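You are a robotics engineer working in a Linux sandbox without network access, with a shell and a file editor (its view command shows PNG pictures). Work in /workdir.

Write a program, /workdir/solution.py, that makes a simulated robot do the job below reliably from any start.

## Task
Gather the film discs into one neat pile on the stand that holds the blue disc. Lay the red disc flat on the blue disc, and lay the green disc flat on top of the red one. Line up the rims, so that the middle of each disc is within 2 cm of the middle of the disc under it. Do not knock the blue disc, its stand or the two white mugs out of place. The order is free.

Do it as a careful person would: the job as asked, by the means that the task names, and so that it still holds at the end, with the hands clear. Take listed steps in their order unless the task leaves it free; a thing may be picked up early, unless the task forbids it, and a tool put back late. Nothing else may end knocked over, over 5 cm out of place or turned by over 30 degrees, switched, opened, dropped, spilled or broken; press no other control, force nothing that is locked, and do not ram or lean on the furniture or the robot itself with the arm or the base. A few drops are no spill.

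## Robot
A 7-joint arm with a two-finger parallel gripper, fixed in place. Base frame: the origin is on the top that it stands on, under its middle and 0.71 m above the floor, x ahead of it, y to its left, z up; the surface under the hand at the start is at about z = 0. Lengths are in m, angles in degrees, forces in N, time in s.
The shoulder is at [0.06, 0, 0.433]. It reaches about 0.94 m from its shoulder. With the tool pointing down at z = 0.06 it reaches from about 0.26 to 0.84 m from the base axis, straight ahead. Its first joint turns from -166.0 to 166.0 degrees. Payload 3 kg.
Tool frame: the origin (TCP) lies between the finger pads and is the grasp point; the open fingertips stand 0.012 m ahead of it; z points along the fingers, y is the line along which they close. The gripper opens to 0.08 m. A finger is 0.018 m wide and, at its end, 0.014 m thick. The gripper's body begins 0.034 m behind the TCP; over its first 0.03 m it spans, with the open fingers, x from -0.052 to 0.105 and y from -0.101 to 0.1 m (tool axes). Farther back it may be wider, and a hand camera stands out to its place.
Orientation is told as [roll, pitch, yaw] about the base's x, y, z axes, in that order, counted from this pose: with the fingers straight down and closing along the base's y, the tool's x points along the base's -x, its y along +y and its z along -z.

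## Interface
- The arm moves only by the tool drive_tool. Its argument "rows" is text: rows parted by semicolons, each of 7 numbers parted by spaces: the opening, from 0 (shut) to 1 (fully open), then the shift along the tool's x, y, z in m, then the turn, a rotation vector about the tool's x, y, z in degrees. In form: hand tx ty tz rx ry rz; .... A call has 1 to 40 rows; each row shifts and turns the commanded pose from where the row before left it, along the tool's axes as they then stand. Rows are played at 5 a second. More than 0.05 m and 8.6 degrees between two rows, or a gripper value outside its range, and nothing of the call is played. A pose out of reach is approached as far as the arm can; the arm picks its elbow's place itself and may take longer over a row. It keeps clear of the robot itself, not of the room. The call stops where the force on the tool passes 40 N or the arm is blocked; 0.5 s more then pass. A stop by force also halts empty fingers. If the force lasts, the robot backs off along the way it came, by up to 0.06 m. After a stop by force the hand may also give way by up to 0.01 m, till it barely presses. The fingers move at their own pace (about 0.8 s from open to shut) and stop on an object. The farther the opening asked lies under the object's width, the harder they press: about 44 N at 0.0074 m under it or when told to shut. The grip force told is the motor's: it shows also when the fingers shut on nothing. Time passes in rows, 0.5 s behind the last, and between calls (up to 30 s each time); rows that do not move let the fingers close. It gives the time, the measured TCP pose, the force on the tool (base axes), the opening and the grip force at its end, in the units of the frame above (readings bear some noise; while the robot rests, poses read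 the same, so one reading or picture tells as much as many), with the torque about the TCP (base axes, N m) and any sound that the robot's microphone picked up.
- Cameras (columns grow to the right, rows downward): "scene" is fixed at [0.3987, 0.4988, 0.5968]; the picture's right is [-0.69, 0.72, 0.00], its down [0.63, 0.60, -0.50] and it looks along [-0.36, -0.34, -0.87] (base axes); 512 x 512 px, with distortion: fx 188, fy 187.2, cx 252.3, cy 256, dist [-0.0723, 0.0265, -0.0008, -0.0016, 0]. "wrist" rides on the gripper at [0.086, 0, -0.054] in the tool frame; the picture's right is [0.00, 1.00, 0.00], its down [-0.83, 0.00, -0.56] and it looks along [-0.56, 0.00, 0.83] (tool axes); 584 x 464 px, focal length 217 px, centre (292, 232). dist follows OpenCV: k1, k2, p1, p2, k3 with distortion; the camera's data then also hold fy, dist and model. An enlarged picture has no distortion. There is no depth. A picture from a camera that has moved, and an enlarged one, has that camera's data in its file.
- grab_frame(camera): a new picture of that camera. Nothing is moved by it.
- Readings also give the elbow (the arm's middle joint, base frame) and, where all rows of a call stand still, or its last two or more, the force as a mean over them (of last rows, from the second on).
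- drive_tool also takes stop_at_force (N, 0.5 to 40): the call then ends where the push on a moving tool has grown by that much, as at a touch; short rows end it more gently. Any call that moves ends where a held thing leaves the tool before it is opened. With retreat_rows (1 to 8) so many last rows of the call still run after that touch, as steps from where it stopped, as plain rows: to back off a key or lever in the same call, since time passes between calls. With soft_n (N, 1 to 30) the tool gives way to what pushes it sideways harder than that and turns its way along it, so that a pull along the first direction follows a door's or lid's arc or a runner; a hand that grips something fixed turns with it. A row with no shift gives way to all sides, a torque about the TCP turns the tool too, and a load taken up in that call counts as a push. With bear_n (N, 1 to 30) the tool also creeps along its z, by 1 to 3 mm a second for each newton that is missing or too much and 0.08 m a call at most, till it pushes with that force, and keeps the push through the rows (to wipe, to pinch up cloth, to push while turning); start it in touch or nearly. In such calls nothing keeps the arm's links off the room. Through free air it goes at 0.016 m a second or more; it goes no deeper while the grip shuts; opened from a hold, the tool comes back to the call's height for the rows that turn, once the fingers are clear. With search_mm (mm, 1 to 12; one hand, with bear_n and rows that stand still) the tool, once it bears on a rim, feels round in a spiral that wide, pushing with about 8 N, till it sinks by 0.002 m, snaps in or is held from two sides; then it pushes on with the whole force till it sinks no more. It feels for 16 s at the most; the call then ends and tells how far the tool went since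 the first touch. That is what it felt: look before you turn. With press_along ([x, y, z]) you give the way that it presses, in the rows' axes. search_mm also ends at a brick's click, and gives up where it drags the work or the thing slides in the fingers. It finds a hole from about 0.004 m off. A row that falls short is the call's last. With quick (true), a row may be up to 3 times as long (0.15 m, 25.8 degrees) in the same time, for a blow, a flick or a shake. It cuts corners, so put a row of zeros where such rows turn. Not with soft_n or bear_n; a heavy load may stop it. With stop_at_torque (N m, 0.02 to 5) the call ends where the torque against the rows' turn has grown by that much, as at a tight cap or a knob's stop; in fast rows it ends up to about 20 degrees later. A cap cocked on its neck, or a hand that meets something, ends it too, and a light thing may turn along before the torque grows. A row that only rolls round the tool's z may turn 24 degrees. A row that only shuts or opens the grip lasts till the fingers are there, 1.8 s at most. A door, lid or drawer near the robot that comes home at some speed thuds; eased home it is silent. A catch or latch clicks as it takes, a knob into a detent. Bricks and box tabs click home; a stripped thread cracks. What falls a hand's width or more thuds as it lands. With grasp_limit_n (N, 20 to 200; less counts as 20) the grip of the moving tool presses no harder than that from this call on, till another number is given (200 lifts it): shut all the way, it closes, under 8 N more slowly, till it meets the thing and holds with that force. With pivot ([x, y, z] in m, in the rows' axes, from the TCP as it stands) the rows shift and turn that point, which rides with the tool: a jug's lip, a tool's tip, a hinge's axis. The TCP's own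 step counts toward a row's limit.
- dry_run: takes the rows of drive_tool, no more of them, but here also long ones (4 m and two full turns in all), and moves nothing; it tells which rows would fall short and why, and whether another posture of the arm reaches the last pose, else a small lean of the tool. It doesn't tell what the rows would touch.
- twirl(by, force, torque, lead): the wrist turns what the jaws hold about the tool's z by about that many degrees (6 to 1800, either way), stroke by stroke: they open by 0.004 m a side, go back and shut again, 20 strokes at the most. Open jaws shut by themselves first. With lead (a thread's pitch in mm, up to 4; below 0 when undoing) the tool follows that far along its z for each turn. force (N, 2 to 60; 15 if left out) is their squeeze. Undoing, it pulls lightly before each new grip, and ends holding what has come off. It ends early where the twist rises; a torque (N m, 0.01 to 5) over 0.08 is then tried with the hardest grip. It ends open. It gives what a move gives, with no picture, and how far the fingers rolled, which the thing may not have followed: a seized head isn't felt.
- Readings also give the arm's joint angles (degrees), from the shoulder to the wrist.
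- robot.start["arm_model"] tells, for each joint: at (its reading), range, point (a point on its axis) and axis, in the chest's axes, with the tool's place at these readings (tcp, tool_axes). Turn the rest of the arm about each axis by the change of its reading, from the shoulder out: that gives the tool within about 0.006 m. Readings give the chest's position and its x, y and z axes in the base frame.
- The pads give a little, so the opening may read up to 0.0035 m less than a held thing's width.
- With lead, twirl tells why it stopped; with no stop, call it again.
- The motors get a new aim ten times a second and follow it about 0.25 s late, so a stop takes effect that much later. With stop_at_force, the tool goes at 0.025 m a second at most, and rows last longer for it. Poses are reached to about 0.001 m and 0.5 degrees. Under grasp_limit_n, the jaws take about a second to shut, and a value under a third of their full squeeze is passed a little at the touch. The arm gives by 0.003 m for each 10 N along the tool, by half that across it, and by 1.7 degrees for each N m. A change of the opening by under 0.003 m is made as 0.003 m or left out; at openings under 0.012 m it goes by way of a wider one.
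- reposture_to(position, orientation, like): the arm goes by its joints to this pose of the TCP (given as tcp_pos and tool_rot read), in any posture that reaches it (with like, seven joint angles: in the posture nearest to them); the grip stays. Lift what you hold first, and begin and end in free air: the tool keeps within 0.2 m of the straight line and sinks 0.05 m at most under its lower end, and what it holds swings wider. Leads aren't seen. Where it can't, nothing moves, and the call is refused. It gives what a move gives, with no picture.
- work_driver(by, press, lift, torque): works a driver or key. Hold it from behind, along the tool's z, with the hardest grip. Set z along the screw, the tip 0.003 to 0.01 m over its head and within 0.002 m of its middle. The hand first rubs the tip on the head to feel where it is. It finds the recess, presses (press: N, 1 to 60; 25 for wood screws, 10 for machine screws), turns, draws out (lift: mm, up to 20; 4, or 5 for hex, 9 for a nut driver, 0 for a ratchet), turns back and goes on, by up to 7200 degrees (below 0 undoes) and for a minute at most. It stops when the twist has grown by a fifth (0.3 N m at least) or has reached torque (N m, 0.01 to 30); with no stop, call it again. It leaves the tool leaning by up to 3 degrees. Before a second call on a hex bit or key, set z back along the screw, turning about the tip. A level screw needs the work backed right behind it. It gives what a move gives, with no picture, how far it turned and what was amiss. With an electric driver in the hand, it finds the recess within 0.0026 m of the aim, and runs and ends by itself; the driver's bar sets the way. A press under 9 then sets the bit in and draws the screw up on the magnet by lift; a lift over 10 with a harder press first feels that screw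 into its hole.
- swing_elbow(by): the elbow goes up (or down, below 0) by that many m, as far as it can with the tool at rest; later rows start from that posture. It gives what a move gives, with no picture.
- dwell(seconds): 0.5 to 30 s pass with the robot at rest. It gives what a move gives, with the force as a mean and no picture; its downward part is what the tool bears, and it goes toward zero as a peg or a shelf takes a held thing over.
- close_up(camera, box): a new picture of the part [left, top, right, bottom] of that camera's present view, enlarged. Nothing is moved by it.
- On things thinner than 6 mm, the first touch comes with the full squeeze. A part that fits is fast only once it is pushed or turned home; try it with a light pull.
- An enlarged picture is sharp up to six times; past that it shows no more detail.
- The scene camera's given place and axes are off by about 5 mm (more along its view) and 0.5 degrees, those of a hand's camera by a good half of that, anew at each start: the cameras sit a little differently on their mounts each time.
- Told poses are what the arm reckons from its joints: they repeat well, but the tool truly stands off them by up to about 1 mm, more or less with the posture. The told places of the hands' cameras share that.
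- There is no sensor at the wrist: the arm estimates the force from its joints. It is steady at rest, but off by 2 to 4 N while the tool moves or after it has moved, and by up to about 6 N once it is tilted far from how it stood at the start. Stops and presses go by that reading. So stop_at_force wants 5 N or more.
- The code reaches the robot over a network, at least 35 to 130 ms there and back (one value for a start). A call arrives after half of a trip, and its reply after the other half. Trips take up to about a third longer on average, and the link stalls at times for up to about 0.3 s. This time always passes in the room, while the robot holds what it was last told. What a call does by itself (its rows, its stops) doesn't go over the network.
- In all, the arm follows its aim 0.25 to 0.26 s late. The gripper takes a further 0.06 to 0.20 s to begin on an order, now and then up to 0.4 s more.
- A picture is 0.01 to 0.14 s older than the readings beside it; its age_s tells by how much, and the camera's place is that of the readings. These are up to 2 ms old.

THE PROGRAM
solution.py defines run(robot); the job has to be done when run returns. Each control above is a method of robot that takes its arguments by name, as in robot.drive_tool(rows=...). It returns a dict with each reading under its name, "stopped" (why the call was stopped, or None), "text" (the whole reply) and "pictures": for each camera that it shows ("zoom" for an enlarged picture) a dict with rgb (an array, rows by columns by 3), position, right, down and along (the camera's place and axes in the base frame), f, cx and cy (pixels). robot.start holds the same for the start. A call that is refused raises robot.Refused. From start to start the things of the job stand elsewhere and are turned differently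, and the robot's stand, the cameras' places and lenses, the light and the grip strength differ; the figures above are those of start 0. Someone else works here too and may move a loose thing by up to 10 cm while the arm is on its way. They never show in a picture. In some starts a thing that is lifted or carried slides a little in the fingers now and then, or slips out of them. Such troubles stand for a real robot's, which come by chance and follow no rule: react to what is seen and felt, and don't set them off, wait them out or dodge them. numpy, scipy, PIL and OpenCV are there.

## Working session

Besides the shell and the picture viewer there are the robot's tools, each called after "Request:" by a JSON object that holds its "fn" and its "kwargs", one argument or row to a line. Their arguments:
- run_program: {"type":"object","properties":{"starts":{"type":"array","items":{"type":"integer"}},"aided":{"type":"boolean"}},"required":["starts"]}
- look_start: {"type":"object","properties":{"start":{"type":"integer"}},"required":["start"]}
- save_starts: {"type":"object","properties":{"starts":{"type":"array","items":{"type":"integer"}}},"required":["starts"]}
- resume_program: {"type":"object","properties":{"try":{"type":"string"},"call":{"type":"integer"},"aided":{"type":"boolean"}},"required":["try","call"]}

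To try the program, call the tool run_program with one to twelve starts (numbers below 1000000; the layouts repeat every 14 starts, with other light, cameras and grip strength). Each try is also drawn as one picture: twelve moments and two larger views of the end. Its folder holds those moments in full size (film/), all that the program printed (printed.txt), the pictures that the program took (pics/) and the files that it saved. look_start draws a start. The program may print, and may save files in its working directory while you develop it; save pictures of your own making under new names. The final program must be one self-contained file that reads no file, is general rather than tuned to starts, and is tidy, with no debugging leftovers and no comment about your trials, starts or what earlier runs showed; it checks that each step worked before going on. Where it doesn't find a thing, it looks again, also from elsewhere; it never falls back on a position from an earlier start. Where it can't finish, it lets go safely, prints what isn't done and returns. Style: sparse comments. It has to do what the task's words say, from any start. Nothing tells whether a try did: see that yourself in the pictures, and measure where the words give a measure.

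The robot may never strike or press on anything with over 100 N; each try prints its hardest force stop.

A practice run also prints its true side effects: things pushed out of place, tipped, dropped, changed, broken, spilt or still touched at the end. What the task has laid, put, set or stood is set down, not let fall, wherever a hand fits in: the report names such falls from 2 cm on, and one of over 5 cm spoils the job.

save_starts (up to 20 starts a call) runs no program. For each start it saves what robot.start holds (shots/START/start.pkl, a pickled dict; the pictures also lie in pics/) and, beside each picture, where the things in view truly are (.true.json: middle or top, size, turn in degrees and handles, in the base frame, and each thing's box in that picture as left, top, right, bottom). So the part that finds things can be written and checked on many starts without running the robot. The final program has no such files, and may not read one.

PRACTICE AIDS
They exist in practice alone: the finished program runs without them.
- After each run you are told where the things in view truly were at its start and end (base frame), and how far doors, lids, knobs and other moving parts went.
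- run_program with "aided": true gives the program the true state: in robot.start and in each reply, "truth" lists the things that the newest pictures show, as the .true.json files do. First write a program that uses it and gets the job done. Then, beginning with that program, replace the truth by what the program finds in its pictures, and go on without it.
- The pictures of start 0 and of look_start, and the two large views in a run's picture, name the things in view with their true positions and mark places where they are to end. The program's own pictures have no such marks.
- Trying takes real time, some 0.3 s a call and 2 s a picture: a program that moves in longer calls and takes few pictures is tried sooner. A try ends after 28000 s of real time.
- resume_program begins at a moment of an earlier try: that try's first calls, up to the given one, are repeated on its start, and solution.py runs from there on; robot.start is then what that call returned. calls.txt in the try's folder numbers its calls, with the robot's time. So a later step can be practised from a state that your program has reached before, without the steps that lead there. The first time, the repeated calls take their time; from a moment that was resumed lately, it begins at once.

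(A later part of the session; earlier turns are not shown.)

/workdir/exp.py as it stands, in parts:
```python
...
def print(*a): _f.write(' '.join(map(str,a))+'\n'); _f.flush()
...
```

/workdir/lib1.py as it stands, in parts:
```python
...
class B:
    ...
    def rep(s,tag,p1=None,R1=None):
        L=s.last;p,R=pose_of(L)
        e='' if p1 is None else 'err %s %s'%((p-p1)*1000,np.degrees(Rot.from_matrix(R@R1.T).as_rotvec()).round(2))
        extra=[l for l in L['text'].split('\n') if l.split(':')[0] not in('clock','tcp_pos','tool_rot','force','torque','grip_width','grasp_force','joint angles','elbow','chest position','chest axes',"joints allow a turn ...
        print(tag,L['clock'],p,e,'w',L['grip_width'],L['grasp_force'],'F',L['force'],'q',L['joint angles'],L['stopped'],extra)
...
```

```bash
cd /workdir; cat > vis.py <<'E'
import cv2
import numpy as np
from scipy.ndimage import map_coordinates
from scipy.optimize import least_squares
from scipy.spatial.transform import Rotation

UP = np.array([0.0, 0.0, 1.0])
DISC_R = 0.06
LABEL_R = 0.0585
HUB_R = 0.0185


def unit(v):
    return v / np.linalg.norm(v, axis=-1, keepdims=True)


class View:
    """A picture with its camera; mount = (shift, turn) of the camera in its own axes."""

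    def __init__(self, pic, mount=np.zeros(6)):
        self.rgb = np.asarray(pic["rgb"], np.float32)
        self.told_axes = np.array([pic["right"], pic["down"], pic["along"]], float).T
        self.told_pos = np.array(pic["position"], float)
        self.pos = self.told_pos + self.told_axes @ mount[:3]
        self.axes = self.told_axes @ Rotation.from_rotvec(mount[3:]).as_matrix()
        self.f = pic["f"]
        self.K = np.array([[pic["f"], 0, pic["cx"] - 0.5], [0, pic.get("fy", pic["f"]), pic["cy"] - 0.5], [0, 0, 1]])
        self.dist = np.array(pic.get("dist", np.zeros(5)), float)
        self.size = np.array(self.rgb.shape[1::-1])

    def local(self, points):
        return (np.asarray(points) - self.pos) @ self.axes

    def project(self, points):
        q = self.local(points)
        flat = q[..., :2] / np.maximum(q[..., 2:], 1e-4)
        if self.dist.any():
            q = np.c_[np.clip(flat.reshape(-1, 2), -2, 2), np.ones(flat.size // 2)]
            return cv2.projectPoints(q, np.zeros(3), np.zeros(3), self.K, self.dist)[0].reshape(flat.shape)
        return flat * np.diag(self.K)[:2] + self.K[:2, 2]

    def rays(self, pixels):
        flat = cv2.undistortPoints(np.asarray(pixels, float).reshape(-1, 1, 2), self.K, self.dist).reshape(-1, 2)
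        return unit(np.c_[flat, np.ones(len(flat))] @ self.axes.T)

    def inside(self, pixels, margin=0):
        return ((pixels >= margin) & (pixels <= self.size - 1 - margin)).all(-1)


def sample(image, pixels):
    return map_coordinates(image, [pixels[..., 1], pixels[..., 0]], order=1, mode="nearest")


def tint(rgb, colour):
    """How strongly each pixel has a label's colour; about 0 or less on wood, white and metal."""
    r, g, b = np.moveaxis(cv2.GaussianBlur(rgb, (0, 0), 0.7), -1, 0)
    if colour == "red":
        return r - g - 2.0 * np.maximum(g - b, 0) - np.maximum(b - g, 0)
    if colour == "green":
        return g - np.maximum(r, b)
    return b - np.maximum(r, g)


def colour_mask(rgb, colour):
    level = cv2.GaussianBlur(rgb, (0, 0), 0.7).max(-1)
    return tint(rgb, colour) > 6 + {"red": 0.14, "green": 0.06, "blue": 0.12}[colour] * level


def ring(centre, normal, radius, angles):
    a = unit(np.cross([0.0, 1.0, 0.0], normal))
    b = np.cross(normal, a)
    return centre + np.reshape(radius, (-1, 1)) * (np.outer(np.cos(angles), a) + np.outer(np.sin(angles), b))


def rough_discs(view, colour):
    """Middles of level discs that the blobs of this colour could be, the best first."""
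    mask = cv2.morphologyEx(colour_mask(view.rgb, colour).astype(np.uint8), cv2.MORPH_CLOSE, np.ones((3, 3)))
    rng = np.random.default_rng(0)
    found = []
    for outline in cv2.findContours(mask, cv2.RETR_EXTERNAL, cv2.CHAIN_APPROX_NONE)[0]:
        pixels = outline[:, 0].astype(float)
        pixels = pixels[view.inside(pixels, 1)]
        if len(pixels) < 20 or cv2.contourArea(outline) < 30:
            continue
        rays = view.rays(pixels[:: 1 + len(pixels) // 200])
        if rays[:, 2].max() > -0.05:
            continue
        flat = rays[:, :2] / -rays[:, 2:]
        slack = np.maximum(1.0 / view.f / np.abs(rays[:, 2]), 0.012 * np.ptp(flat, axis=0).max())
        terms = np.c_[2 * flat, np.ones(len(flat))]
        near = np.ones(len(flat), bool)
        best = np.zeros(len(flat), bool)
        for attempt in range(62):
            near = best if attempt >= 60 else rng.choice(len(flat), 3, replace=False)
            x = np.linalg.lstsq(terms[near], (flat[near] ** 2).sum(1), rcond=None)[0]
            radius = np.sqrt(max(x[2] + x[:2] @ x[:2], 1e-9))
            near = np.abs(np.linalg.norm(flat - x[:2], axis=1) - radius) < slack
            if near.sum() > best.sum():
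                best = near
        centre = view.pos + np.r_[x[:2], -1.0] * LABEL_R / radius
        if not (-0.08 < centre[2] < 0.22 and 0.2 < np.hypot(*centre[:2]) < 1.15):
            continue
        angles = np.linspace(0, 2 * np.pi, 36, endpoint=False)
        filled = sample(mask.astype(float), view.project(ring(centre, UP, 0.8 * LABEL_R, angles))) > 0.5
        beyond = sample(mask.astype(float), view.project(ring(centre, UP, 1.3 * LABEL_R, angles))) > 0.5
        score = best.mean() * filled.mean() * (1 - beyond.mean())
        if score > 0.2:
            found.append((score, centre))
    return [c for _, c in sorted(found, key=lambda item: -item[0])]


def fit_disc(view, colour, centre, normal=UP, lean=0.01, reach=0.006):
    """Fits both edges of the label. Gives (middle of the top face, normal), or None."""
    strength = tint(view.rgb, colour)
    mask = colour_mask(view.rgb, colour).astype(np.float32)
    angles = np.r_[np.linspace(0, 2 * np.pi, 120, endpoint=False), np.linspace(0, 2 * np.pi, 40, endpoint=False)]
    outer = np.arange(160) < 120
    radii = np.where(outer, LABEL_R, HUB_R)
    scale = view.f / view.local(centre)[2]
    if scale <= 0:
        return None

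    def pose(x):
        return centre + x[:3], unit(normal + np.r_[x[3:], 0])

    x = np.zeros(5)
    for span in (reach * scale, reach * scale / 2, reach * scale / 4, 0):
        span = int(max(span, 4))
        points = view.project(ring(*pose(x), radii, angles))
        along = view.project(ring(*pose(x), radii, angles + 0.01)) - points
        across = unit(along[:, ::-1] * [1, -1])
        away = view.project(ring(*pose(x), radii + np.where(outer, 1e-3, -1e-3), angles)) - points
        across *= np.sign((across * away).sum(1))[:, None]
        steps = np.arange(-span - 3, span + 3.01, 0.5)
        grid = points[:, None] + steps[None, :, None] * across[:, None]
        profile, coloured = sample(strength, grid), sample(mask, grid)
        kept = np.maximum(profile, 0)
        drop = (kept[:, :-12] - kept[:, 12:]) * (coloured[:, :-12] > 0.5) * (coloured[:, 12:] < 0.5)
        at = drop.argmax(1)
        window = np.take_along_axis(kept, at[:, None] + np.arange(13), 1)
        share = np.clip((window - window[:, -1:]) / np.maximum(window[:, :1] - window[:, -1:], 1e-3), 0, 1)
        edges = points + across * (steps[at] + 0.5 * (share.sum(1) - 0.5))[:, None]
        ok = (drop.max(1) > 6) & view.inside(edges, 4)
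        if (ok & outer).sum() < 35:
            return None

        def misses(x):
            return ((view.project(ring(*pose(x), radii[ok], angles[ok])) - edges[ok]) * across[ok]).sum(1)

        x = least_squares(lambda x: np.r_[misses(x), np.repeat(x[3:] / lean, 8) / 8], x,
                          loss="cauchy", f_scale=max(0.6, span / 8), x_scale=1e-3, diff_step=None).x
    close = np.abs(misses(x)) < max(1.0, 0.0004 * scale)
    fit_disc.info=((close & outer[ok]).sum(), (close & ~outer[ok]).sum(), np.sqrt(np.mean(misses(x)[close]**2)), edges[ok], close, [np.median(misses(x)[close&m])/scale*1000 if (close&m).any() else 0 for m in (outer[ok],~outer[ok])])
    if (close & outer[ok]).sum() < 45:
        return None
    return pose(x)
E
cat > t_rough.py <<'E'
import pickle,json,sys,time
from vis import *
np.set_printoptions(precision=1,suppress=True)
for s in range(14):
    st=pickle.load(open(f'shots/{s}/start.pkl','rb'))
    T=[np.array(t['centre']) for c in('scene','wrist') for t in json.load(open(f'shots/{s}/pics/000_{c}.true.json'))['things'] if t['name']=='film disc']
    tr={'blue':min(T,key=lambda c:c[2]),'red':min(T,key=lambda c:c[0]),'green':max(T,key=lambda c:c[0])}
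    o=''
    for cam in('scene','wrist'):
        v=View(st['pictures'][cam])
        for k in tr:
            f=rough_discs(v,k)
            o+=' %s %-16s'%(k[0],' '.join('%.0f'%(np.linalg.norm(c-tr[k])*1000) for c in f))
        o+='|'
    print(s,o)
E
time python t_rough.py
```

```text
0  b 23               r 7                g 7               | b 25               r 8                g 26              |
1  b 19               r 19               g 8               | b 11               r                  g 13              |
2  b 16               r 10               g 6               | b 45               r 5                g 39              |
3  b 9 916            r 6                g 13              | b 15               r 7                g 11              |
4  b 113              r 151              g 89              | b 28               r                  g 10              |
5  b 8                r 7                g 12              | b 4                r 8                g 12              |
6  b 185              r 94               g 132             | b 20               r 4                g 18              |
7  b                  r 119              g 128             | b 5                r 6                g 46              |
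8  b 7                r 8                g 21              | b 55               r                  g 5               |
9  b 13               r 13               g 9               | b 15               r                  g 5               |
10  b                  r 212              g 134             | b 20               r                  g 9               |
11  b 81               r 60               g 100             | b 5                r 6                g 8               |
12  b                  r 176              g 99              | b 13               r 11               g 23              |
13  b 19               r 12               g 10              | b 25               r 6                g 42              |
real	0m2.031s
user	0m1.980s
sys	0m0.170s
```

```bash
cd /workdir && ls && cat vis.py && cat lib0.py kin.py lib1.py
```

```text
exp.py
exp_aided.py
kin.py
lib0.py
lib1.py
m.png
m_scene.png
m_wrist.png
mk.sh
mont.py
mrec.py
pics
runs
shots
show.py
solution.py
start0
summ.py
t0.png
t13.png
t4.png
t5.png
t6.png
t_rough.py
vis.py
import cv2
import numpy as np
from scipy.ndimage import map_coordinates
from scipy.optimize import least_squares
from scipy.spatial.transform import Rotation

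UP = np.array([0.0, 0.0, 1.0])
DISC_R = 0.06
LABEL_R = 0.0585
HUB_R = 0.0185


def unit(v):
    return v / np.linalg.norm(v, axis=-1, keepdims=True)


class View:
    """A picture with its camera; mount = (shift, turn) of the camera in its own axes."""

    def __init__(self, pic, mount=np.zeros(6)):
        self.rgb = np.asarray(pic["rgb"], np.float32)
        self.told_axes = np.array([pic["right"], pic["down"], pic["along"]], float).T
        self.told_pos = np.array(pic["position"], float)
        self.pos = self.told_pos + self.told_axes @ mount[:3]
        self.axes = self.told_axes @ Rotation.from_rotvec(mount[3:]).as_matrix()
        self.f = pic["f"]
        self.K = np.array([[pic["f"], 0, pic["cx"] - 0.5], [0, pic.get("fy", pic["f"]), pic["cy"] - 0.5], [0, 0, 1]])
        self.dist = np.array(pic.get("dist", np.zeros(5)), float)
        self.size = np.array(self.rgb.shape[1::-1])

    def local(self, points):
        return (np.asarray(points) - self.pos) @ self.axes

    def project(self, points):
        q = self.local(points)
        flat = q[..., :2] / np.maximum(q[..., 2:], 1e-4)
        if self.dist.any():
            q = np.c_[np.clip(flat.reshape(-1, 2), -2, 2), np.ones(flat.size // 2)]
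            return cv2.projectPoints(q, np.zeros(3), np.zeros(3), self.K, self.dist)[0].reshape(flat.shape)
        return flat * np.diag(self.K)[:2] + self.K[:2, 2]

    def rays(self, pixels):
        flat = cv2.undistortPoints(np.asarray(pixels, float).reshape(-1, 1, 2), self.K, self.dist).reshape(-1, 2)
        return unit(np.c_[flat, np.ones(len(flat))] @ self.axes.T)

    def inside(self, pixels, margin=0):
        return ((pixels >= margin) & (pixels <= self.size - 1 - margin)).all(-1)


def sample(image, pixels):
    return map_coordinates(image, [pixels[..., 1], pixels[..., 0]], order=1, mode="nearest")


def tint(rgb, colour):
    """How strongly each pixel has a label's colour; about 0 or less on wood, white and metal."""
    r, g, b = np.moveaxis(cv2.GaussianBlur(rgb, (0, 0), 0.7), -1, 0)
    if colour == "red":
        return r - g - 2.0 * np.maximum(g - b, 0) - np.maximum(b - g, 0)
    if colour == "green":
        return g - np.maximum(r, b)
    return b - np.maximum(r, g)


def colour_mask(rgb, colour):
    level = cv2.GaussianBlur(rgb, (0, 0), 0.7).max(-1)
    return tint(rgb, colour) > 6 + {"red": 0.14, "green": 0.06, "blue": 0.12}[colour] * level


def ring(centre, normal, radius, angles):
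    a = unit(np.cross([0.0, 1.0, 0.0], normal))
    b = np.cross(normal, a)
    return centre + np.reshape(radius, (-1, 1)) * (np.outer(np.cos(angles), a) + np.outer(np.sin(angles), b))


def rough_discs(view, colour):
    """Middles of level discs that the blobs of this colour could be, the best first."""
    mask = cv2.morphologyEx(colour_mask(view.rgb, colour).astype(np.uint8), cv2.MORPH_CLOSE, np.ones((3, 3)))
    rng = np.random.default_rng(0)
    found = []
    for outline in cv2.findContours(mask, cv2.RETR_EXTERNAL, cv2.CHAIN_APPROX_NONE)[0]:
        pixels = outline[:, 0].astype(float)
        pixels = pixels[view.inside(pixels, 1)]
        if len(pixels) < 20 or cv2.contourArea(outline) < 30:
            continue
        rays = view.rays(pixels[:: 1 + len(pixels) // 200])
        if rays[:, 2].max() > -0.05:
            continue
        flat = rays[:, :2] / -rays[:, 2:]
        slack = np.maximum(1.0 / view.f / np.abs(rays[:, 2]), 0.012 * np.ptp(flat, axis=0).max())
        terms = np.c_[2 * flat, np.ones(len(flat))]
        near = np.ones(len(flat), bool)
        best = np.zeros(len(flat), bool)
        for attempt in range(62):
            near = best if attempt >= 60 else rng.choice(len(flat), 3, replace=False)
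            x = np.linalg.lstsq(terms[near], (flat[near] ** 2).sum(1), rcond=None)[0]
            radius = np.sqrt(max(x[2] + x[:2] @ x[:2], 1e-9))
            near = np.abs(np.linalg.norm(flat - x[:2], axis=1) - radius) < slack
            if near.sum() > best.sum():
                best = near
        centre = view.pos + np.r_[x[:2], -1.0] * LABEL_R / radius
        if not (-0.08 < centre[2] < 0.22 and 0.2 < np.hypot(*centre[:2]) < 1.15):
            continue
        angles = np.linspace(0, 2 * np.pi, 36, endpoint=False)
        filled = sample(mask.astype(float), view.project(ring(centre, UP, 0.8 * LABEL_R, angles))) > 0.5
        beyond = sample(mask.astype(float), view.project(ring(centre, UP, 1.3 * LABEL_R, angles))) > 0.5
        score = best.mean() * filled.mean() * (1 - beyond.mean())
        if score > 0.2:
            found.append((score, centre))
    return [c for _, c in sorted(found, key=lambda item: -item[0])]


def fit_disc(view, colour, centre, normal=UP, lean=0.01, reach=0.006):
    """Fits both edges of the label. Gives (middle of the top face, normal), or None."""
    strength = tint(view.rgb, colour)
    mask = colour_mask(view.rgb, colour).astype(np.float32)
    angles = np.r_[np.linspace(0, 2 * np.pi, 120, endpoint=False), np.linspace(0, 2 * np.pi, 40, endpoint=False)]
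    outer = np.arange(160) < 120
    radii = np.where(outer, LABEL_R, HUB_R)
    scale = view.f / view.local(centre)[2]
    if scale <= 0:
        return None

    def pose(x):
        return centre + x[:3], unit(normal + np.r_[x[3:], 0])

    x = np.zeros(5)
    for span in (reach * scale, reach * scale / 2, reach * scale / 4, 0):
        span = int(max(span, 4))
        points = view.project(ring(*pose(x), radii, angles))
        along = view.project(ring(*pose(x), radii, angles + 0.01)) - points
        across = unit(along[:, ::-1] * [1, -1])
        away = view.project(ring(*pose(x), radii + np.where(outer, 1e-3, -1e-3), angles)) - points
        across *= np.sign((across * away).sum(1))[:, None]
        steps = np.arange(-span - 3, span + 3.01, 0.5)
        grid = points[:, None] + steps[None, :, None] * across[:, None]
        profile, coloured = sample(strength, grid), sample(mask, grid)
        kept = np.maximum(profile, 0)
        drop = (kept[:, :-12] - kept[:, 12:]) * (coloured[:, :-12] > 0.5) * (coloured[:, 12:] < 0.5)
        at = drop.argmax(1)
        window = np.take_along_axis(kept, at[:, None] + np.arange(13), 1)
        share = np.clip((window - window[:, -1:]) / np.maximum(window[:, :1] - window[:, -1:], 1e-3), 0, 1)
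        edges = points + across * (steps[at] + 0.5 * (share.sum(1) - 0.5))[:, None]
        ok = (drop.max(1) > 6) & view.inside(edges, 4)
        if (ok & outer).sum() < 35:
            return None

        def misses(x):
            return ((view.project(ring(*pose(x), radii[ok], angles[ok])) - edges[ok]) * across[ok]).sum(1)

        x = least_squares(lambda x: np.r_[misses(x), np.repeat(x[3:] / lean, 8) / 8], x,
                          loss="cauchy", f_scale=max(0.6, span / 8), x_scale=1e-3, diff_step=None).x
    close = np.abs(misses(x)) < max(1.0, 0.0004 * scale)
    fit_disc.info=((close & outer[ok]).sum(), (close & ~outer[ok]).sum(), np.sqrt(np.mean(misses(x)[close]**2)), edges[ok], close, [np.median(misses(x)[close&m])/scale*1000 if (close&m).any() else 0 for m in (outer[ok],~outer[ok])])
    if (close & outer[ok]).sum() < 45:
        return None
    return pose(x)
import numpy as np
from scipy.spatial.transform import Rotation as Rot
R0=np.diag([-1.,1,-1])
def pose_of(r): return np.array(r['tcp_pos'],float), Rot.from_euler('xyz',r['tool_rot'],degrees=True).as_matrix()@R0
def rows_to(p,R,p1,R1,g,step=0.045,ang=8):
    rv=Rot.from_matrix(R.T@R1).as_rotvec()
    n=max(1,int(np.ceil(max(np.linalg.norm(p1-p)/step,np.degrees(np.linalg.norm(rv))/ang))))
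    out=[];Rc=R
    for i in range(n):
        d=Rc.T@((p1-p)/n)
        out.append([g,*d,*np.degrees(rv/n)])
        Rc=Rc@Rot.from_rotvec(rv/n).as_matrix()
    return out
def txt(rows): return '; '.join(' '.join(f'{v:.5f}' for v in r) for r in rows)
class A:
    def __init__(s,robot): s.r=robot; s.last=robot.start
    def go(s,p1,R1,g=1,**k):
        p,R=pose_of(s.last)
        rows=rows_to(p,R,np.array(p1,float),R1,g)
        s.last=s.r.drive_tool(rows=txt(rows),**k); print(s.last['text']); return s.last
def proj(pic,P):
    d=np.array(P)-pic['position']
    z=d@pic['along']
    return pic['cx']+pic['f']*(d@pic['right'])/z, pic['cy']+pic['f']*(d@pic['down'])/z, z
import numpy as np,pickle
from scipy.spatial.transform import Rotation as Rot
def rod(a,t):
    K=np.array([[0,-a[2],a[1]],[a[2],0,-a[0]],[-a[1],a[0],0]])
    return np.eye(3)+np.sin(t)*K+(1-np.cos(t))*K@K
class Kin:
    def __init__(s,st):
        m=st['arm_model']; c=np.array(st['chest position'])
        s.q0=np.radians(m['at']); s.lim=np.radians(m['range'])
        s.P=np.array(m['point'])+c; s.A=np.array(m['axis']); s.A/=np.linalg.norm(s.A,axis=1)[:,None]
        s.tcp=np.array(m['tcp'])+c; s.T=np.array(m['tool_axes']).T
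    def fk(s,q):
        R=np.eye(3);t=np.zeros(3);P=[];A=[]
        for i in range(7):
            P.append(R@s.P[i]+t);A.append(R@s.A[i])
            Ri=rod(s.A[i],q[i]-s.q0[i]); t=t+R@(s.P[i]-Ri@s.P[i]); R=R@Ri
        return R@s.tcp+t,R@s.T,np.array(P),np.array(A)
    def ik(s,p,R,q,it=60):
        q=q.copy()
        for _ in range(it):
            pc,Rc,P,A=s.fk(q)
            e=np.r_[p-pc,0.3*Rot.from_matrix(R@Rc.T).as_rotvec()]
            if np.linalg.norm(e)<2e-4: return q
            J=np.vstack([np.cross(A,pc-P).T,0.3*A.T])
            d=J.T@np.linalg.solve(J@J.T+1e-4*np.eye(6),e)
            d*=min(1,0.4/np.abs(d).max())
            q=np.clip(q+d,s.lim[:,0],s.lim[:,1])
        return None
def frame(psi,phi,sg):
    psi,phi=np.radians([psi,phi]); a=np.array([np.cos(psi),np.sin(psi),0]);Z=np.array([0,0,1.])
    z=a*np.cos(phi)-Z*np.sin(phi); y=sg*(a*np.sin(phi)+Z*np.cos(phi))
    return np.array([np.cross(y,z),y,z]).T
if __name__=='__main__':
    np.set_printoptions(precision=3,suppress=True,linewidth=200)
    k=Kin(pickle.load(open('shots/0/start.pkl','rb')))
    rng=np.random.default_rng(0)
    for name,c,phi,dz in(('red5',[0.061,0.485,0.096],20,0.035),('red10',[0.036,0.812,0.096],20,0.035),('green',[0.516,0.262,0.096],20,0.035),('blue',[0.438,0.552,0.024],32,0.06),('blue',[0.438,0.552,0.024],55,0.03),('blue7',[0.473,0.658,0.024],32,0.06)):
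        for psi in(-30,0,20,45,70,90,120):
            for sg in(1,-1):
                R=frame(psi,phi,sg); a=np.array([np.cos(np.radians(psi)),np.sin(np.radians(psi)),0])
                p=np.array(c)-0.05*a+[0,0,dz]
                best=None
                for t in range(25):
                    q=rng.uniform(k.lim[:,0],k.lim[:,1]); q[0]=np.arctan2(p[1],p[0])+rng.normal()*0.6;q[1]=rng.uniform(0,1.2);q[2]=rng.normal()*0.6
                    q=k.ik(p,R,q,40)
                    if q is None: continue
                    m=np.degrees(np.minimum(q-k.lim[:,0],k.lim[:,1]-q).min()); P=k.fk(q)[2]
                    sc=min(m,(P[4,2]-0.07)*500,(P[3,2]-0.2)*300)
                    if best is None or sc>best[0]: best=(sc,m,np.degrees(q).round(),P[4],P[3])
                print(name,phi,psi,sg,None if best is None else '%.0f %.0f %s W%s E%s'%best)
np.set_printoptions(precision=4,suppress=True,linewidth=200)
Z=np.array([0,0,1.])
def hd(psi): return np.array([np.cos(np.radians(psi)),np.sin(np.radians(psi)),0])
def rpy(R): return [float(v) for v in Rot.from_matrix(R@R0.T).as_euler('xyz',degrees=True)]
class B:
    def __init__(s,robot): s.r=robot; s.last=robot.start; s.k=Kin(robot.start); s.g=1
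    def rep(s,tag,p1=None,R1=None):
        L=s.last;p,R=pose_of(L)
        e='' if p1 is None else 'err %s %s'%((p-p1)*1000,np.degrees(Rot.from_matrix(R@R1.T).as_rotvec()).round(2))
        extra=[l for l in L['text'].split('\n') if l.split(':')[0] not in('clock','tcp_pos','tool_rot','force','torque','grip_width','grasp_force','joint angles','elbow','chest position','chest axes',"joints allow a turn about the tool's z of")]
        print(tag,L['clock'],p,e,'w',L['grip_width'],L['grasp_force'],'F',L['force'],'q',L['joint angles'],L['stopped'],extra)
    def path(s,poses,tag='',step=0.04,ang=7,**k):
        p,R=pose_of(s.last);rows=[]
        for p1,R1,g in poses:
            rows+=rows_to(p,R,np.array(p1,float),R1,g,step,ang); p,R=p1,R1; s.g=g
        s.last=s.r.drive_tool(rows=txt(rows),**k); s.rep(tag,p,R); return s.last
    def go(s,p,R,tag='',g=None,**k): return s.path([(p,R,s.g if g is None else g)],tag,**k)
    def grip(s,w,n=1):
        s.g=w/0.08
        s.last=s.r.drive_tool(rows=txt([[s.g,0,0,0,0,0,0]]*n)); s.rep('grip')
    def repost(s,p,R,seed):
        q=s.k.ik(p,R,np.radians(seed)); print('like',np.degrees(q))
        s.last=s.r.reposture_to(position=[float(v) for v in p],orientation=rpy(R),like=[float(v) for v in np.degrees(q)]); s.rep('repost',p,R)
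    def zoom(s,cam,P,half):
        if cam=='scene': pic=s.r.start['pictures']['scene']
        else: pic=s.r.grab_frame(camera=cam)['pictures'][cam]
        u,v,z=proj(pic,P); h=half*pic['f']/z; H,W=pic['rgb'].shape[:2]
        r=s.r.close_up(camera=cam,box=[max(0,int(u-h)),max(0,int(v-h)),min(W,int(u+h)),min(H,int(v+h))])
        return r
    def truth(s,P,cam='scene',half=0.12):
        r=s.zoom(cam,P,half)
        for t in r['truth']:
            if np.linalg.norm(np.array(t['centre'])-P)<0.15: print('      ',t['name'],t['centre'],'yaw',t['yaw'],'tilt',t['tilt'],t['foot_top_z'])
```

```bash
cd /workdir && cat exp_aided.py && cat mk.sh t_rough.py mrec.py && ls runs && nproc
```

```text
def wrap(a): return (a+180)%360-180
def bearing(p): return np.degrees(np.arctan2(p[1],p[0]-0.06))
_f=open('log.txt','w')
def print(*a): _f.write(' '.join(map(str,a))+'\n'); _f.flush()
def run(robot):
    a=B(robot); rep=a.rep
    def rep2(tag,*x):
        L=a.last
        if L['stopped'] or 'reach' in L['text'] or 'sound' in L['text'] or 'heard' in L['text']: rep(tag,*x)
    a.rep=rep2
    def things(need=9):
        out=[]
        for cam in('wrist','scene'):
            if cam=='scene' and sum(t['name']=='film disc' for t in out)>=need: break
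            for t in robot.grab_frame(camera=cam)['truth']:
                if not any(t['centre']==o['centre'] for o in out): out.append(t)
        return out
    def disc(P,th=None):
        d=[t for t in (th or things()) if t['name']=='film disc']
        return min(d,key=lambda t:np.linalg.norm(np.array(t['centre'])-P))
    D=[np.array(t['centre']) for t in robot.start['truth'] if t['name']=='film disc']
    S=min(D,key=lambda c:c[2]); Cs=sorted([c for c in D if c[2]>0.05],key=lambda c:c[0])
    print(S,Cs)
    for n,C in enumerate(Cs):
        sg=-1 if n==0 else 1
        b=bearing(C); psi=np.clip(45,b-55,b-35) if sg<0 else np.clip(45,b+35,b+55)
        if n==0 and np.hypot(*C[:2])<0.6: psi=b-55
        h=hd(psi); rg=0.050; phi=8
        a.go(C-0.08*h+0.2*Z,frame(psi,90,sg),'down',g=1)
        a.go(C-0.11*h+0.12*Z,frame(psi,phi,sg),'tilt')
        C1=np.array(disc(C)['centre'])
        if np.linalg.norm(C1-C)>0.002: print('MOVED',n,C,C1,a.last['clock']); C=C1
        R=frame(psi,phi,sg)
        pg=C+0.057*h-R[:,2]*(0.057+rg)+0.001*Z
        a.go(pg-0.04*h,R,'pre',g=0.06/0.08)
        C1=np.array(disc(C)['centre'])
        if np.linalg.norm(C1-C)>0.002: print('MOVED LATE',n,C,C1,a.last['clock']); C=C1; pg=C+0.057*h-R[:,2]*(0.057+rg)+0.001*Z
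        a.go(pg,R,'in',step=0.015)
        a.grip(0.0,3)
        def inhand(tag):
            p,R=pose_of(a.last); t=disc(p+0.058*R[:,2])
            v=R.T@(np.array(t['centre'])-p)*1000
            print(n,tag,a.last['clock'],v.round(1),t['tilt'],a.last['grip_width'],t['centre'] if abs(v[1])>4 else '')
            return abs(v[1])<4,v/1000
        inhand('grasp')
        a.go(pg+0.08*Z,R,'lift',step=0.02); ok,v=inhand('lift')
        if not ok: return
        psi=bearing(S)+sg*45; h=hd(psi); th=29; R=frame(psi,th,sg)
        a.go(S+0.047*h-R[:,2]*(0.06+rg)+0.12*Z,R,'over'); ok,v=inhand('over')
        if not ok: return
        S1=np.array(disc(S)['centre'])
        if np.linalg.norm((S1-S)[:2])>0.003: print('MOVED stand',S,S1)
        S=np.r_[S1[:2],S[2]] if np.linalg.norm((S1-S)[:2])>0.003 else S
        pp=S+0.003*Z+0.057*h-R[:,2]*0.06-R@(v*[1,0,1])
        a.go(pp+0.02*Z,R,'near',step=0.02); ok,v=inhand('near')
        if not ok: return
        pp=S+0.003*Z+0.057*h-R[:,2]*0.06-R@(v*[1,0,1])
        a.go(pp,R,'down',step=0.005)
        def T(tag=''):
            t=disc(S+0.012*Z+0.02*Z);c=np.array(t['centre'])
            p,R=pose_of(a.last); al=np.radians(t['tilt'])
            E=c-0.06*(h*np.cos(al)-Z*np.sin(al)); x,l=(c-S)@h,(c-S)@hd(psi+90)
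            print(n,tag,'x %.1f lat %.1f z %.1f tilt %d far %.1f  edge'%(x*1000,l*1000,(c-S)[2]*1000,t['tilt'],x*1000+60*np.cos(al)),(R.T@(E-p)*1000).round(1),p[2])
            return x,l
        def sh(dx,dl,dz):
            p,R=pose_of(a.last); a.go(p+h*dx+hd(psi+90)*dl+Z*dz,R,'shift',step=0.002)
        a.grip(0.016); T('open16')
        back=max(0,0.057-v[2])
        p,R=pose_of(a.last); a.go(p-back*R[:,2],R,step=0.002); T('back')
        a.grip(0.06); x,l=T('open60')
        sh(max(0,-0.001-x),-l,0)
        a.grip(0.08); x,l=T('open80')
        sh(max(0,-0.001-x),-l,-0.003)
        p,R=pose_of(a.last); dz=p[2]-0.0725
        sh(-dz*0.5,0,-dz); T('low')
        sh(-0.02,0,0); x,l=T('out')
        if np.hypot(x,l)>0.004: return
        p,R=pose_of(a.last)
        a.go(p-0.02*h+0.15*Z,R,'away')
        a.go(S-0.1*h+0.25*Z,frame(psi,90,sg),'up')
        S=S+0.0016*Z
mk () 
{ 
    cat lib0.py;
    sed -n '1,/^if __name__/p' kin.py | grep -v '^if __name__';
    cat lib1.py exp.py
}
import pickle,json,sys,time
from vis import *
np.set_printoptions(precision=1,suppress=True)
for s in range(14):
    st=pickle.load(open(f'shots/{s}/start.pkl','rb'))
    T=[np.array(t['centre']) for c in('scene','wrist') for t in json.load(open(f'shots/{s}/pics/000_{c}.true.json'))['things'] if t['name']=='film disc']
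    tr={'blue':min(T,key=lambda c:c[2]),'red':min(T,key=lambda c:c[0]),'green':max(T,key=lambda c:c[0])}
    o=''
    for cam in('scene','wrist'):
        v=View(st['pictures'][cam])
        for k in tr:
            f=rough_discs(v,k)
            o+=' %s %-16s'%(k[0],' '.join('%.0f'%(np.linalg.norm(c-tr[k])*1000) for c in f))
        o+='|'
    print(s,o)
import sys,pickle,numpy as np,cv2
tags=sys.argv[1].split(','); sc=float(sys.argv[2]); rows=[]
for d in sys.argv[3:]:
    rec={r['tag']:r for r in pickle.load(open(d+'/rec.pkl','rb'))}
    rows.append(np.hstack([cv2.resize(rec[t]['pic']['rgb'],(int(584*sc),int(464*sc)),interpolation=cv2.INTER_AREA) for t in tags]))
cv2.imwrite('m.png',np.vstack(rows)[...,::-1])
002_start0
003_start0
004_start0
005_start0
006_start0
007_start0
008_start0
008_start1
008_start2
008_start3
008_start4
008_start5
009_start1
009_start10
009_start11
009_start12
009_start13
009_start14
009_start15
009_start2
009_start6
009_start7
009_start8
009_start9
010_start1
010_start10
010_start11
010_start16
010_start19
010_start20
010_start21
010_start3
010_start4
010_start8
011_start22
011_start23
011_start24
011_start25
011_start26
011_start27
2
```

```bash
cd /workdir && python mrec.py Rv1_full,Rv1,Rv2,Rv3,Rv4 0.6 runs/010_start1 runs/010_start4 runs/010_start10 && cp m.png m1.png && python mrec.py Ge0,Gover_full,Gnear,Ge1,Ge2,Go60,Gout 0.45 runs/010_start1 runs/010_start4 runs/010_start10 runs/010_start19 && cat exp.py | head -5; python - <<'E'
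import pickle
rec=pickle.load(open('/workdir/runs/010_start1/rec.pkl','rb'))
for r in rec: print(r['tag'],r['cam'],r['pic']['rgb'].shape,round(r['pic']['f']),[k for k in r['pic']])
print(rec[3]['truth'])
E
```

```text
def wrap(a): return (a+180)%360-180
def bearing(p): return np.degrees(np.arctan2(p[1],p[0]-0.06))
_f=open('log.txt','w')
def print(*a): _f.write(' '.join(map(str,a))+'\n'); _f.flush()
def run(robot):
sceneB scene (512, 512, 3) 888 ['position', 'right', 'down', 'along', 'f', 'cx', 'cy', 'age_s', 'rgb']
sceneR scene (512, 512, 3) 839 ['position', 'right', 'down', 'along', 'f', 'cx', 'cy', 'age_s', 'rgb']
sceneG scene (512, 512, 3) 916 ['position', 'right', 'down', 'along', 'f', 'cx', 'cy', 'age_s', 'rgb']
Rv1_full wrist (464, 584, 3) 217 ['position', 'right', 'down', 'along', 'f', 'cx', 'cy', 'age_s', 'rgb']
Rv1 wrist (464, 584, 3) 504 ['position', 'right', 'down', 'along', 'f', 'cx', 'cy', 'age_s', 'rgb']
Rv2 wrist (464, 584, 3) 469 ['position', 'right', 'down', 'along', 'f', 'cx', 'cy', 'age_s', 'rgb']
Rv3 wrist (464, 584, 3) 395 ['position', 'right', 'down', 'along', 'f', 'cx', 'cy', 'age_s', 'rgb']
Rv4 wrist (464, 584, 3) 410 ['position', 'right', 'down', 'along', 'f', 'cx', 'cy', 'age_s', 'rgb']
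Re0 wrist (464, 584, 3) 1057 ['position', 'right', 'down', 'along', 'f', 'cx', 'cy', 'age_s', 'rgb']
Rover_full wrist (464, 584, 3) 217 ['position', 'right', 'down', 'along', 'f', 'cx', 'cy', 'age_s', 'rgb']
Rover wrist (464, 584, 3) 494 ['position', 'right', 'down', 'along', 'f', 'cx', 'cy', 'age_s', 'rgb']
Rhs scene (512, 512, 3) 792 ['position', 'right', 'down', 'along', 'f', 'cx', 'cy', 'age_s', 'rgb']
Rnear wrist (464, 584, 3) 388 ['position', 'right', 'down', 'along', 'f', 'cx', 'cy', 'age_s', 'rgb']
Re1 wrist (464, 584, 3) 1057 ['position', 'right', 'down', 'along', 'f', 'cx', 'cy', 'age_s', 'rgb']
Re2 wrist (464, 584, 3) 1057 ['position', 'right', 'down', 'along', 'f', 'cx', 'cy', 'age_s', 'rgb']
Rhs2 scene (512, 512, 3) 951 ['position', 'right', 'down', 'along', 'f', 'cx', 'cy', 'age_s', 'rgb']
Ro60 wrist (464, 584, 3) 359 ['position', 'right', 'down', 'along', 'f', 'cx', 'cy', 'age_s', 'rgb']
Rout wrist (464, 584, 3) 406 ['position', 'right', 'down', 'along', 'f', 'cx', 'cy', 'age_s', 'rgb']
Gv1_full wrist (464, 584, 3) 217 ['position', 'right', 'down', 'along', 'f', 'cx', 'cy', 'age_s', 'rgb']
Gv1 wrist (464, 584, 3) 504 ['position', 'right', 'down', 'along', 'f', 'cx', 'cy', 'age_s', 'rgb']
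Gv2 wrist (464, 584, 3) 469 ['position', 'right', 'down', 'along', 'f', 'cx', 'cy', 'age_s', 'rgb']
Gv3 wrist (464, 584, 3) 394 ['position', 'right', 'down', 'along', 'f', 'cx', 'cy', 'age_s', 'rgb']
Gv4 wrist (464, 584, 3) 408 ['position', 'right', 'down', 'along', 'f', 'cx', 'cy', 'age_s', 'rgb']
Ge0 wrist (464, 584, 3) 1057 ['position', 'right', 'down', 'along', 'f', 'cx', 'cy', 'age_s', 'rgb']
Gover_full wrist (464, 584, 3) 217 ['position', 'right', 'down', 'along', 'f', 'cx', 'cy', 'age_s', 'rgb']
Gover wrist (464, 584, 3) 489 ['position', 'right', 'down', 'along', 'f', 'cx', 'cy', 'age_s', 'rgb']
Ghs scene (512, 512, 3) 790 ['position', 'right', 'down', 'along', 'f', 'cx', 'cy', 'age_s', 'rgb']
Gnear wrist (464, 584, 3) 386 ['position', 'right', 'down', 'along', 'f', 'cx', 'cy', 'age_s', 'rgb']
Ge1 wrist (464, 584, 3) 1057 ['position', 'right', 'down', 'along', 'f', 'cx', 'cy', 'age_s', 'rgb']
Ge2 wrist (464, 584, 3) 1057 ['position', 'right', 'down', 'along', 'f', 'cx', 'cy', 'age_s', 'rgb']
Ghs2 scene (512, 512, 3) 951 ['position', 'right', 'down', 'along', 'f', 'cx', 'cy', 'age_s', 'rgb']
Go60 wrist (464, 584, 3) 359 ['position', 'right', 'down', 'along', 'f', 'cx', 'cy', 'age_s', 'rgb']
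Gout wrist (464, 584, 3) 405 ['position', 'right', 'down', 'along', 'f', 'cx', 'cy', 'age_s', 'rgb']
[{'name': 'film disc', 'centre': [0.038, 0.74, 0.096], 'size': [0.12, 0.114, 0.002], 'yaw': -45.0, 'tilt': 0, 'foot_top_z': [0.095, 0.097]}, {'name': 'film disc', 'centre': [0.438, 0.552, 0.023], 'size': [0.12, 0.114, 0.002], 'yaw': -45.0, 'tilt': 0, 'foot_top_z': [0.022, 0.024]}, {'name': 'film disc', 'centre': [0.516, 0.262, 0.096], 'size': [0.12, 0.114, 0.002], 'yaw': -45.0, 'tilt': 0, 'foot_top_z': [0.095, 0.097]}, {'name': 'mug', 'centre': [0.051, 0.752, 0.048], 'size': [0.116, 0.078, 0.095], 'yaw': 45.0, 'tilt': 0, 'foot_top_z': [0.0, 0.095], 'handles': [[0.089, 0.79, 0.056]]}, {'name': 'first disc stand', 'centre': [0.438, 0.552, 0.017], 'size': [0.136, 0.133, 0.034], 'yaw': -45.0, 'tilt': 0, 'foot_top_z': [0.0, 0.034]}]
```

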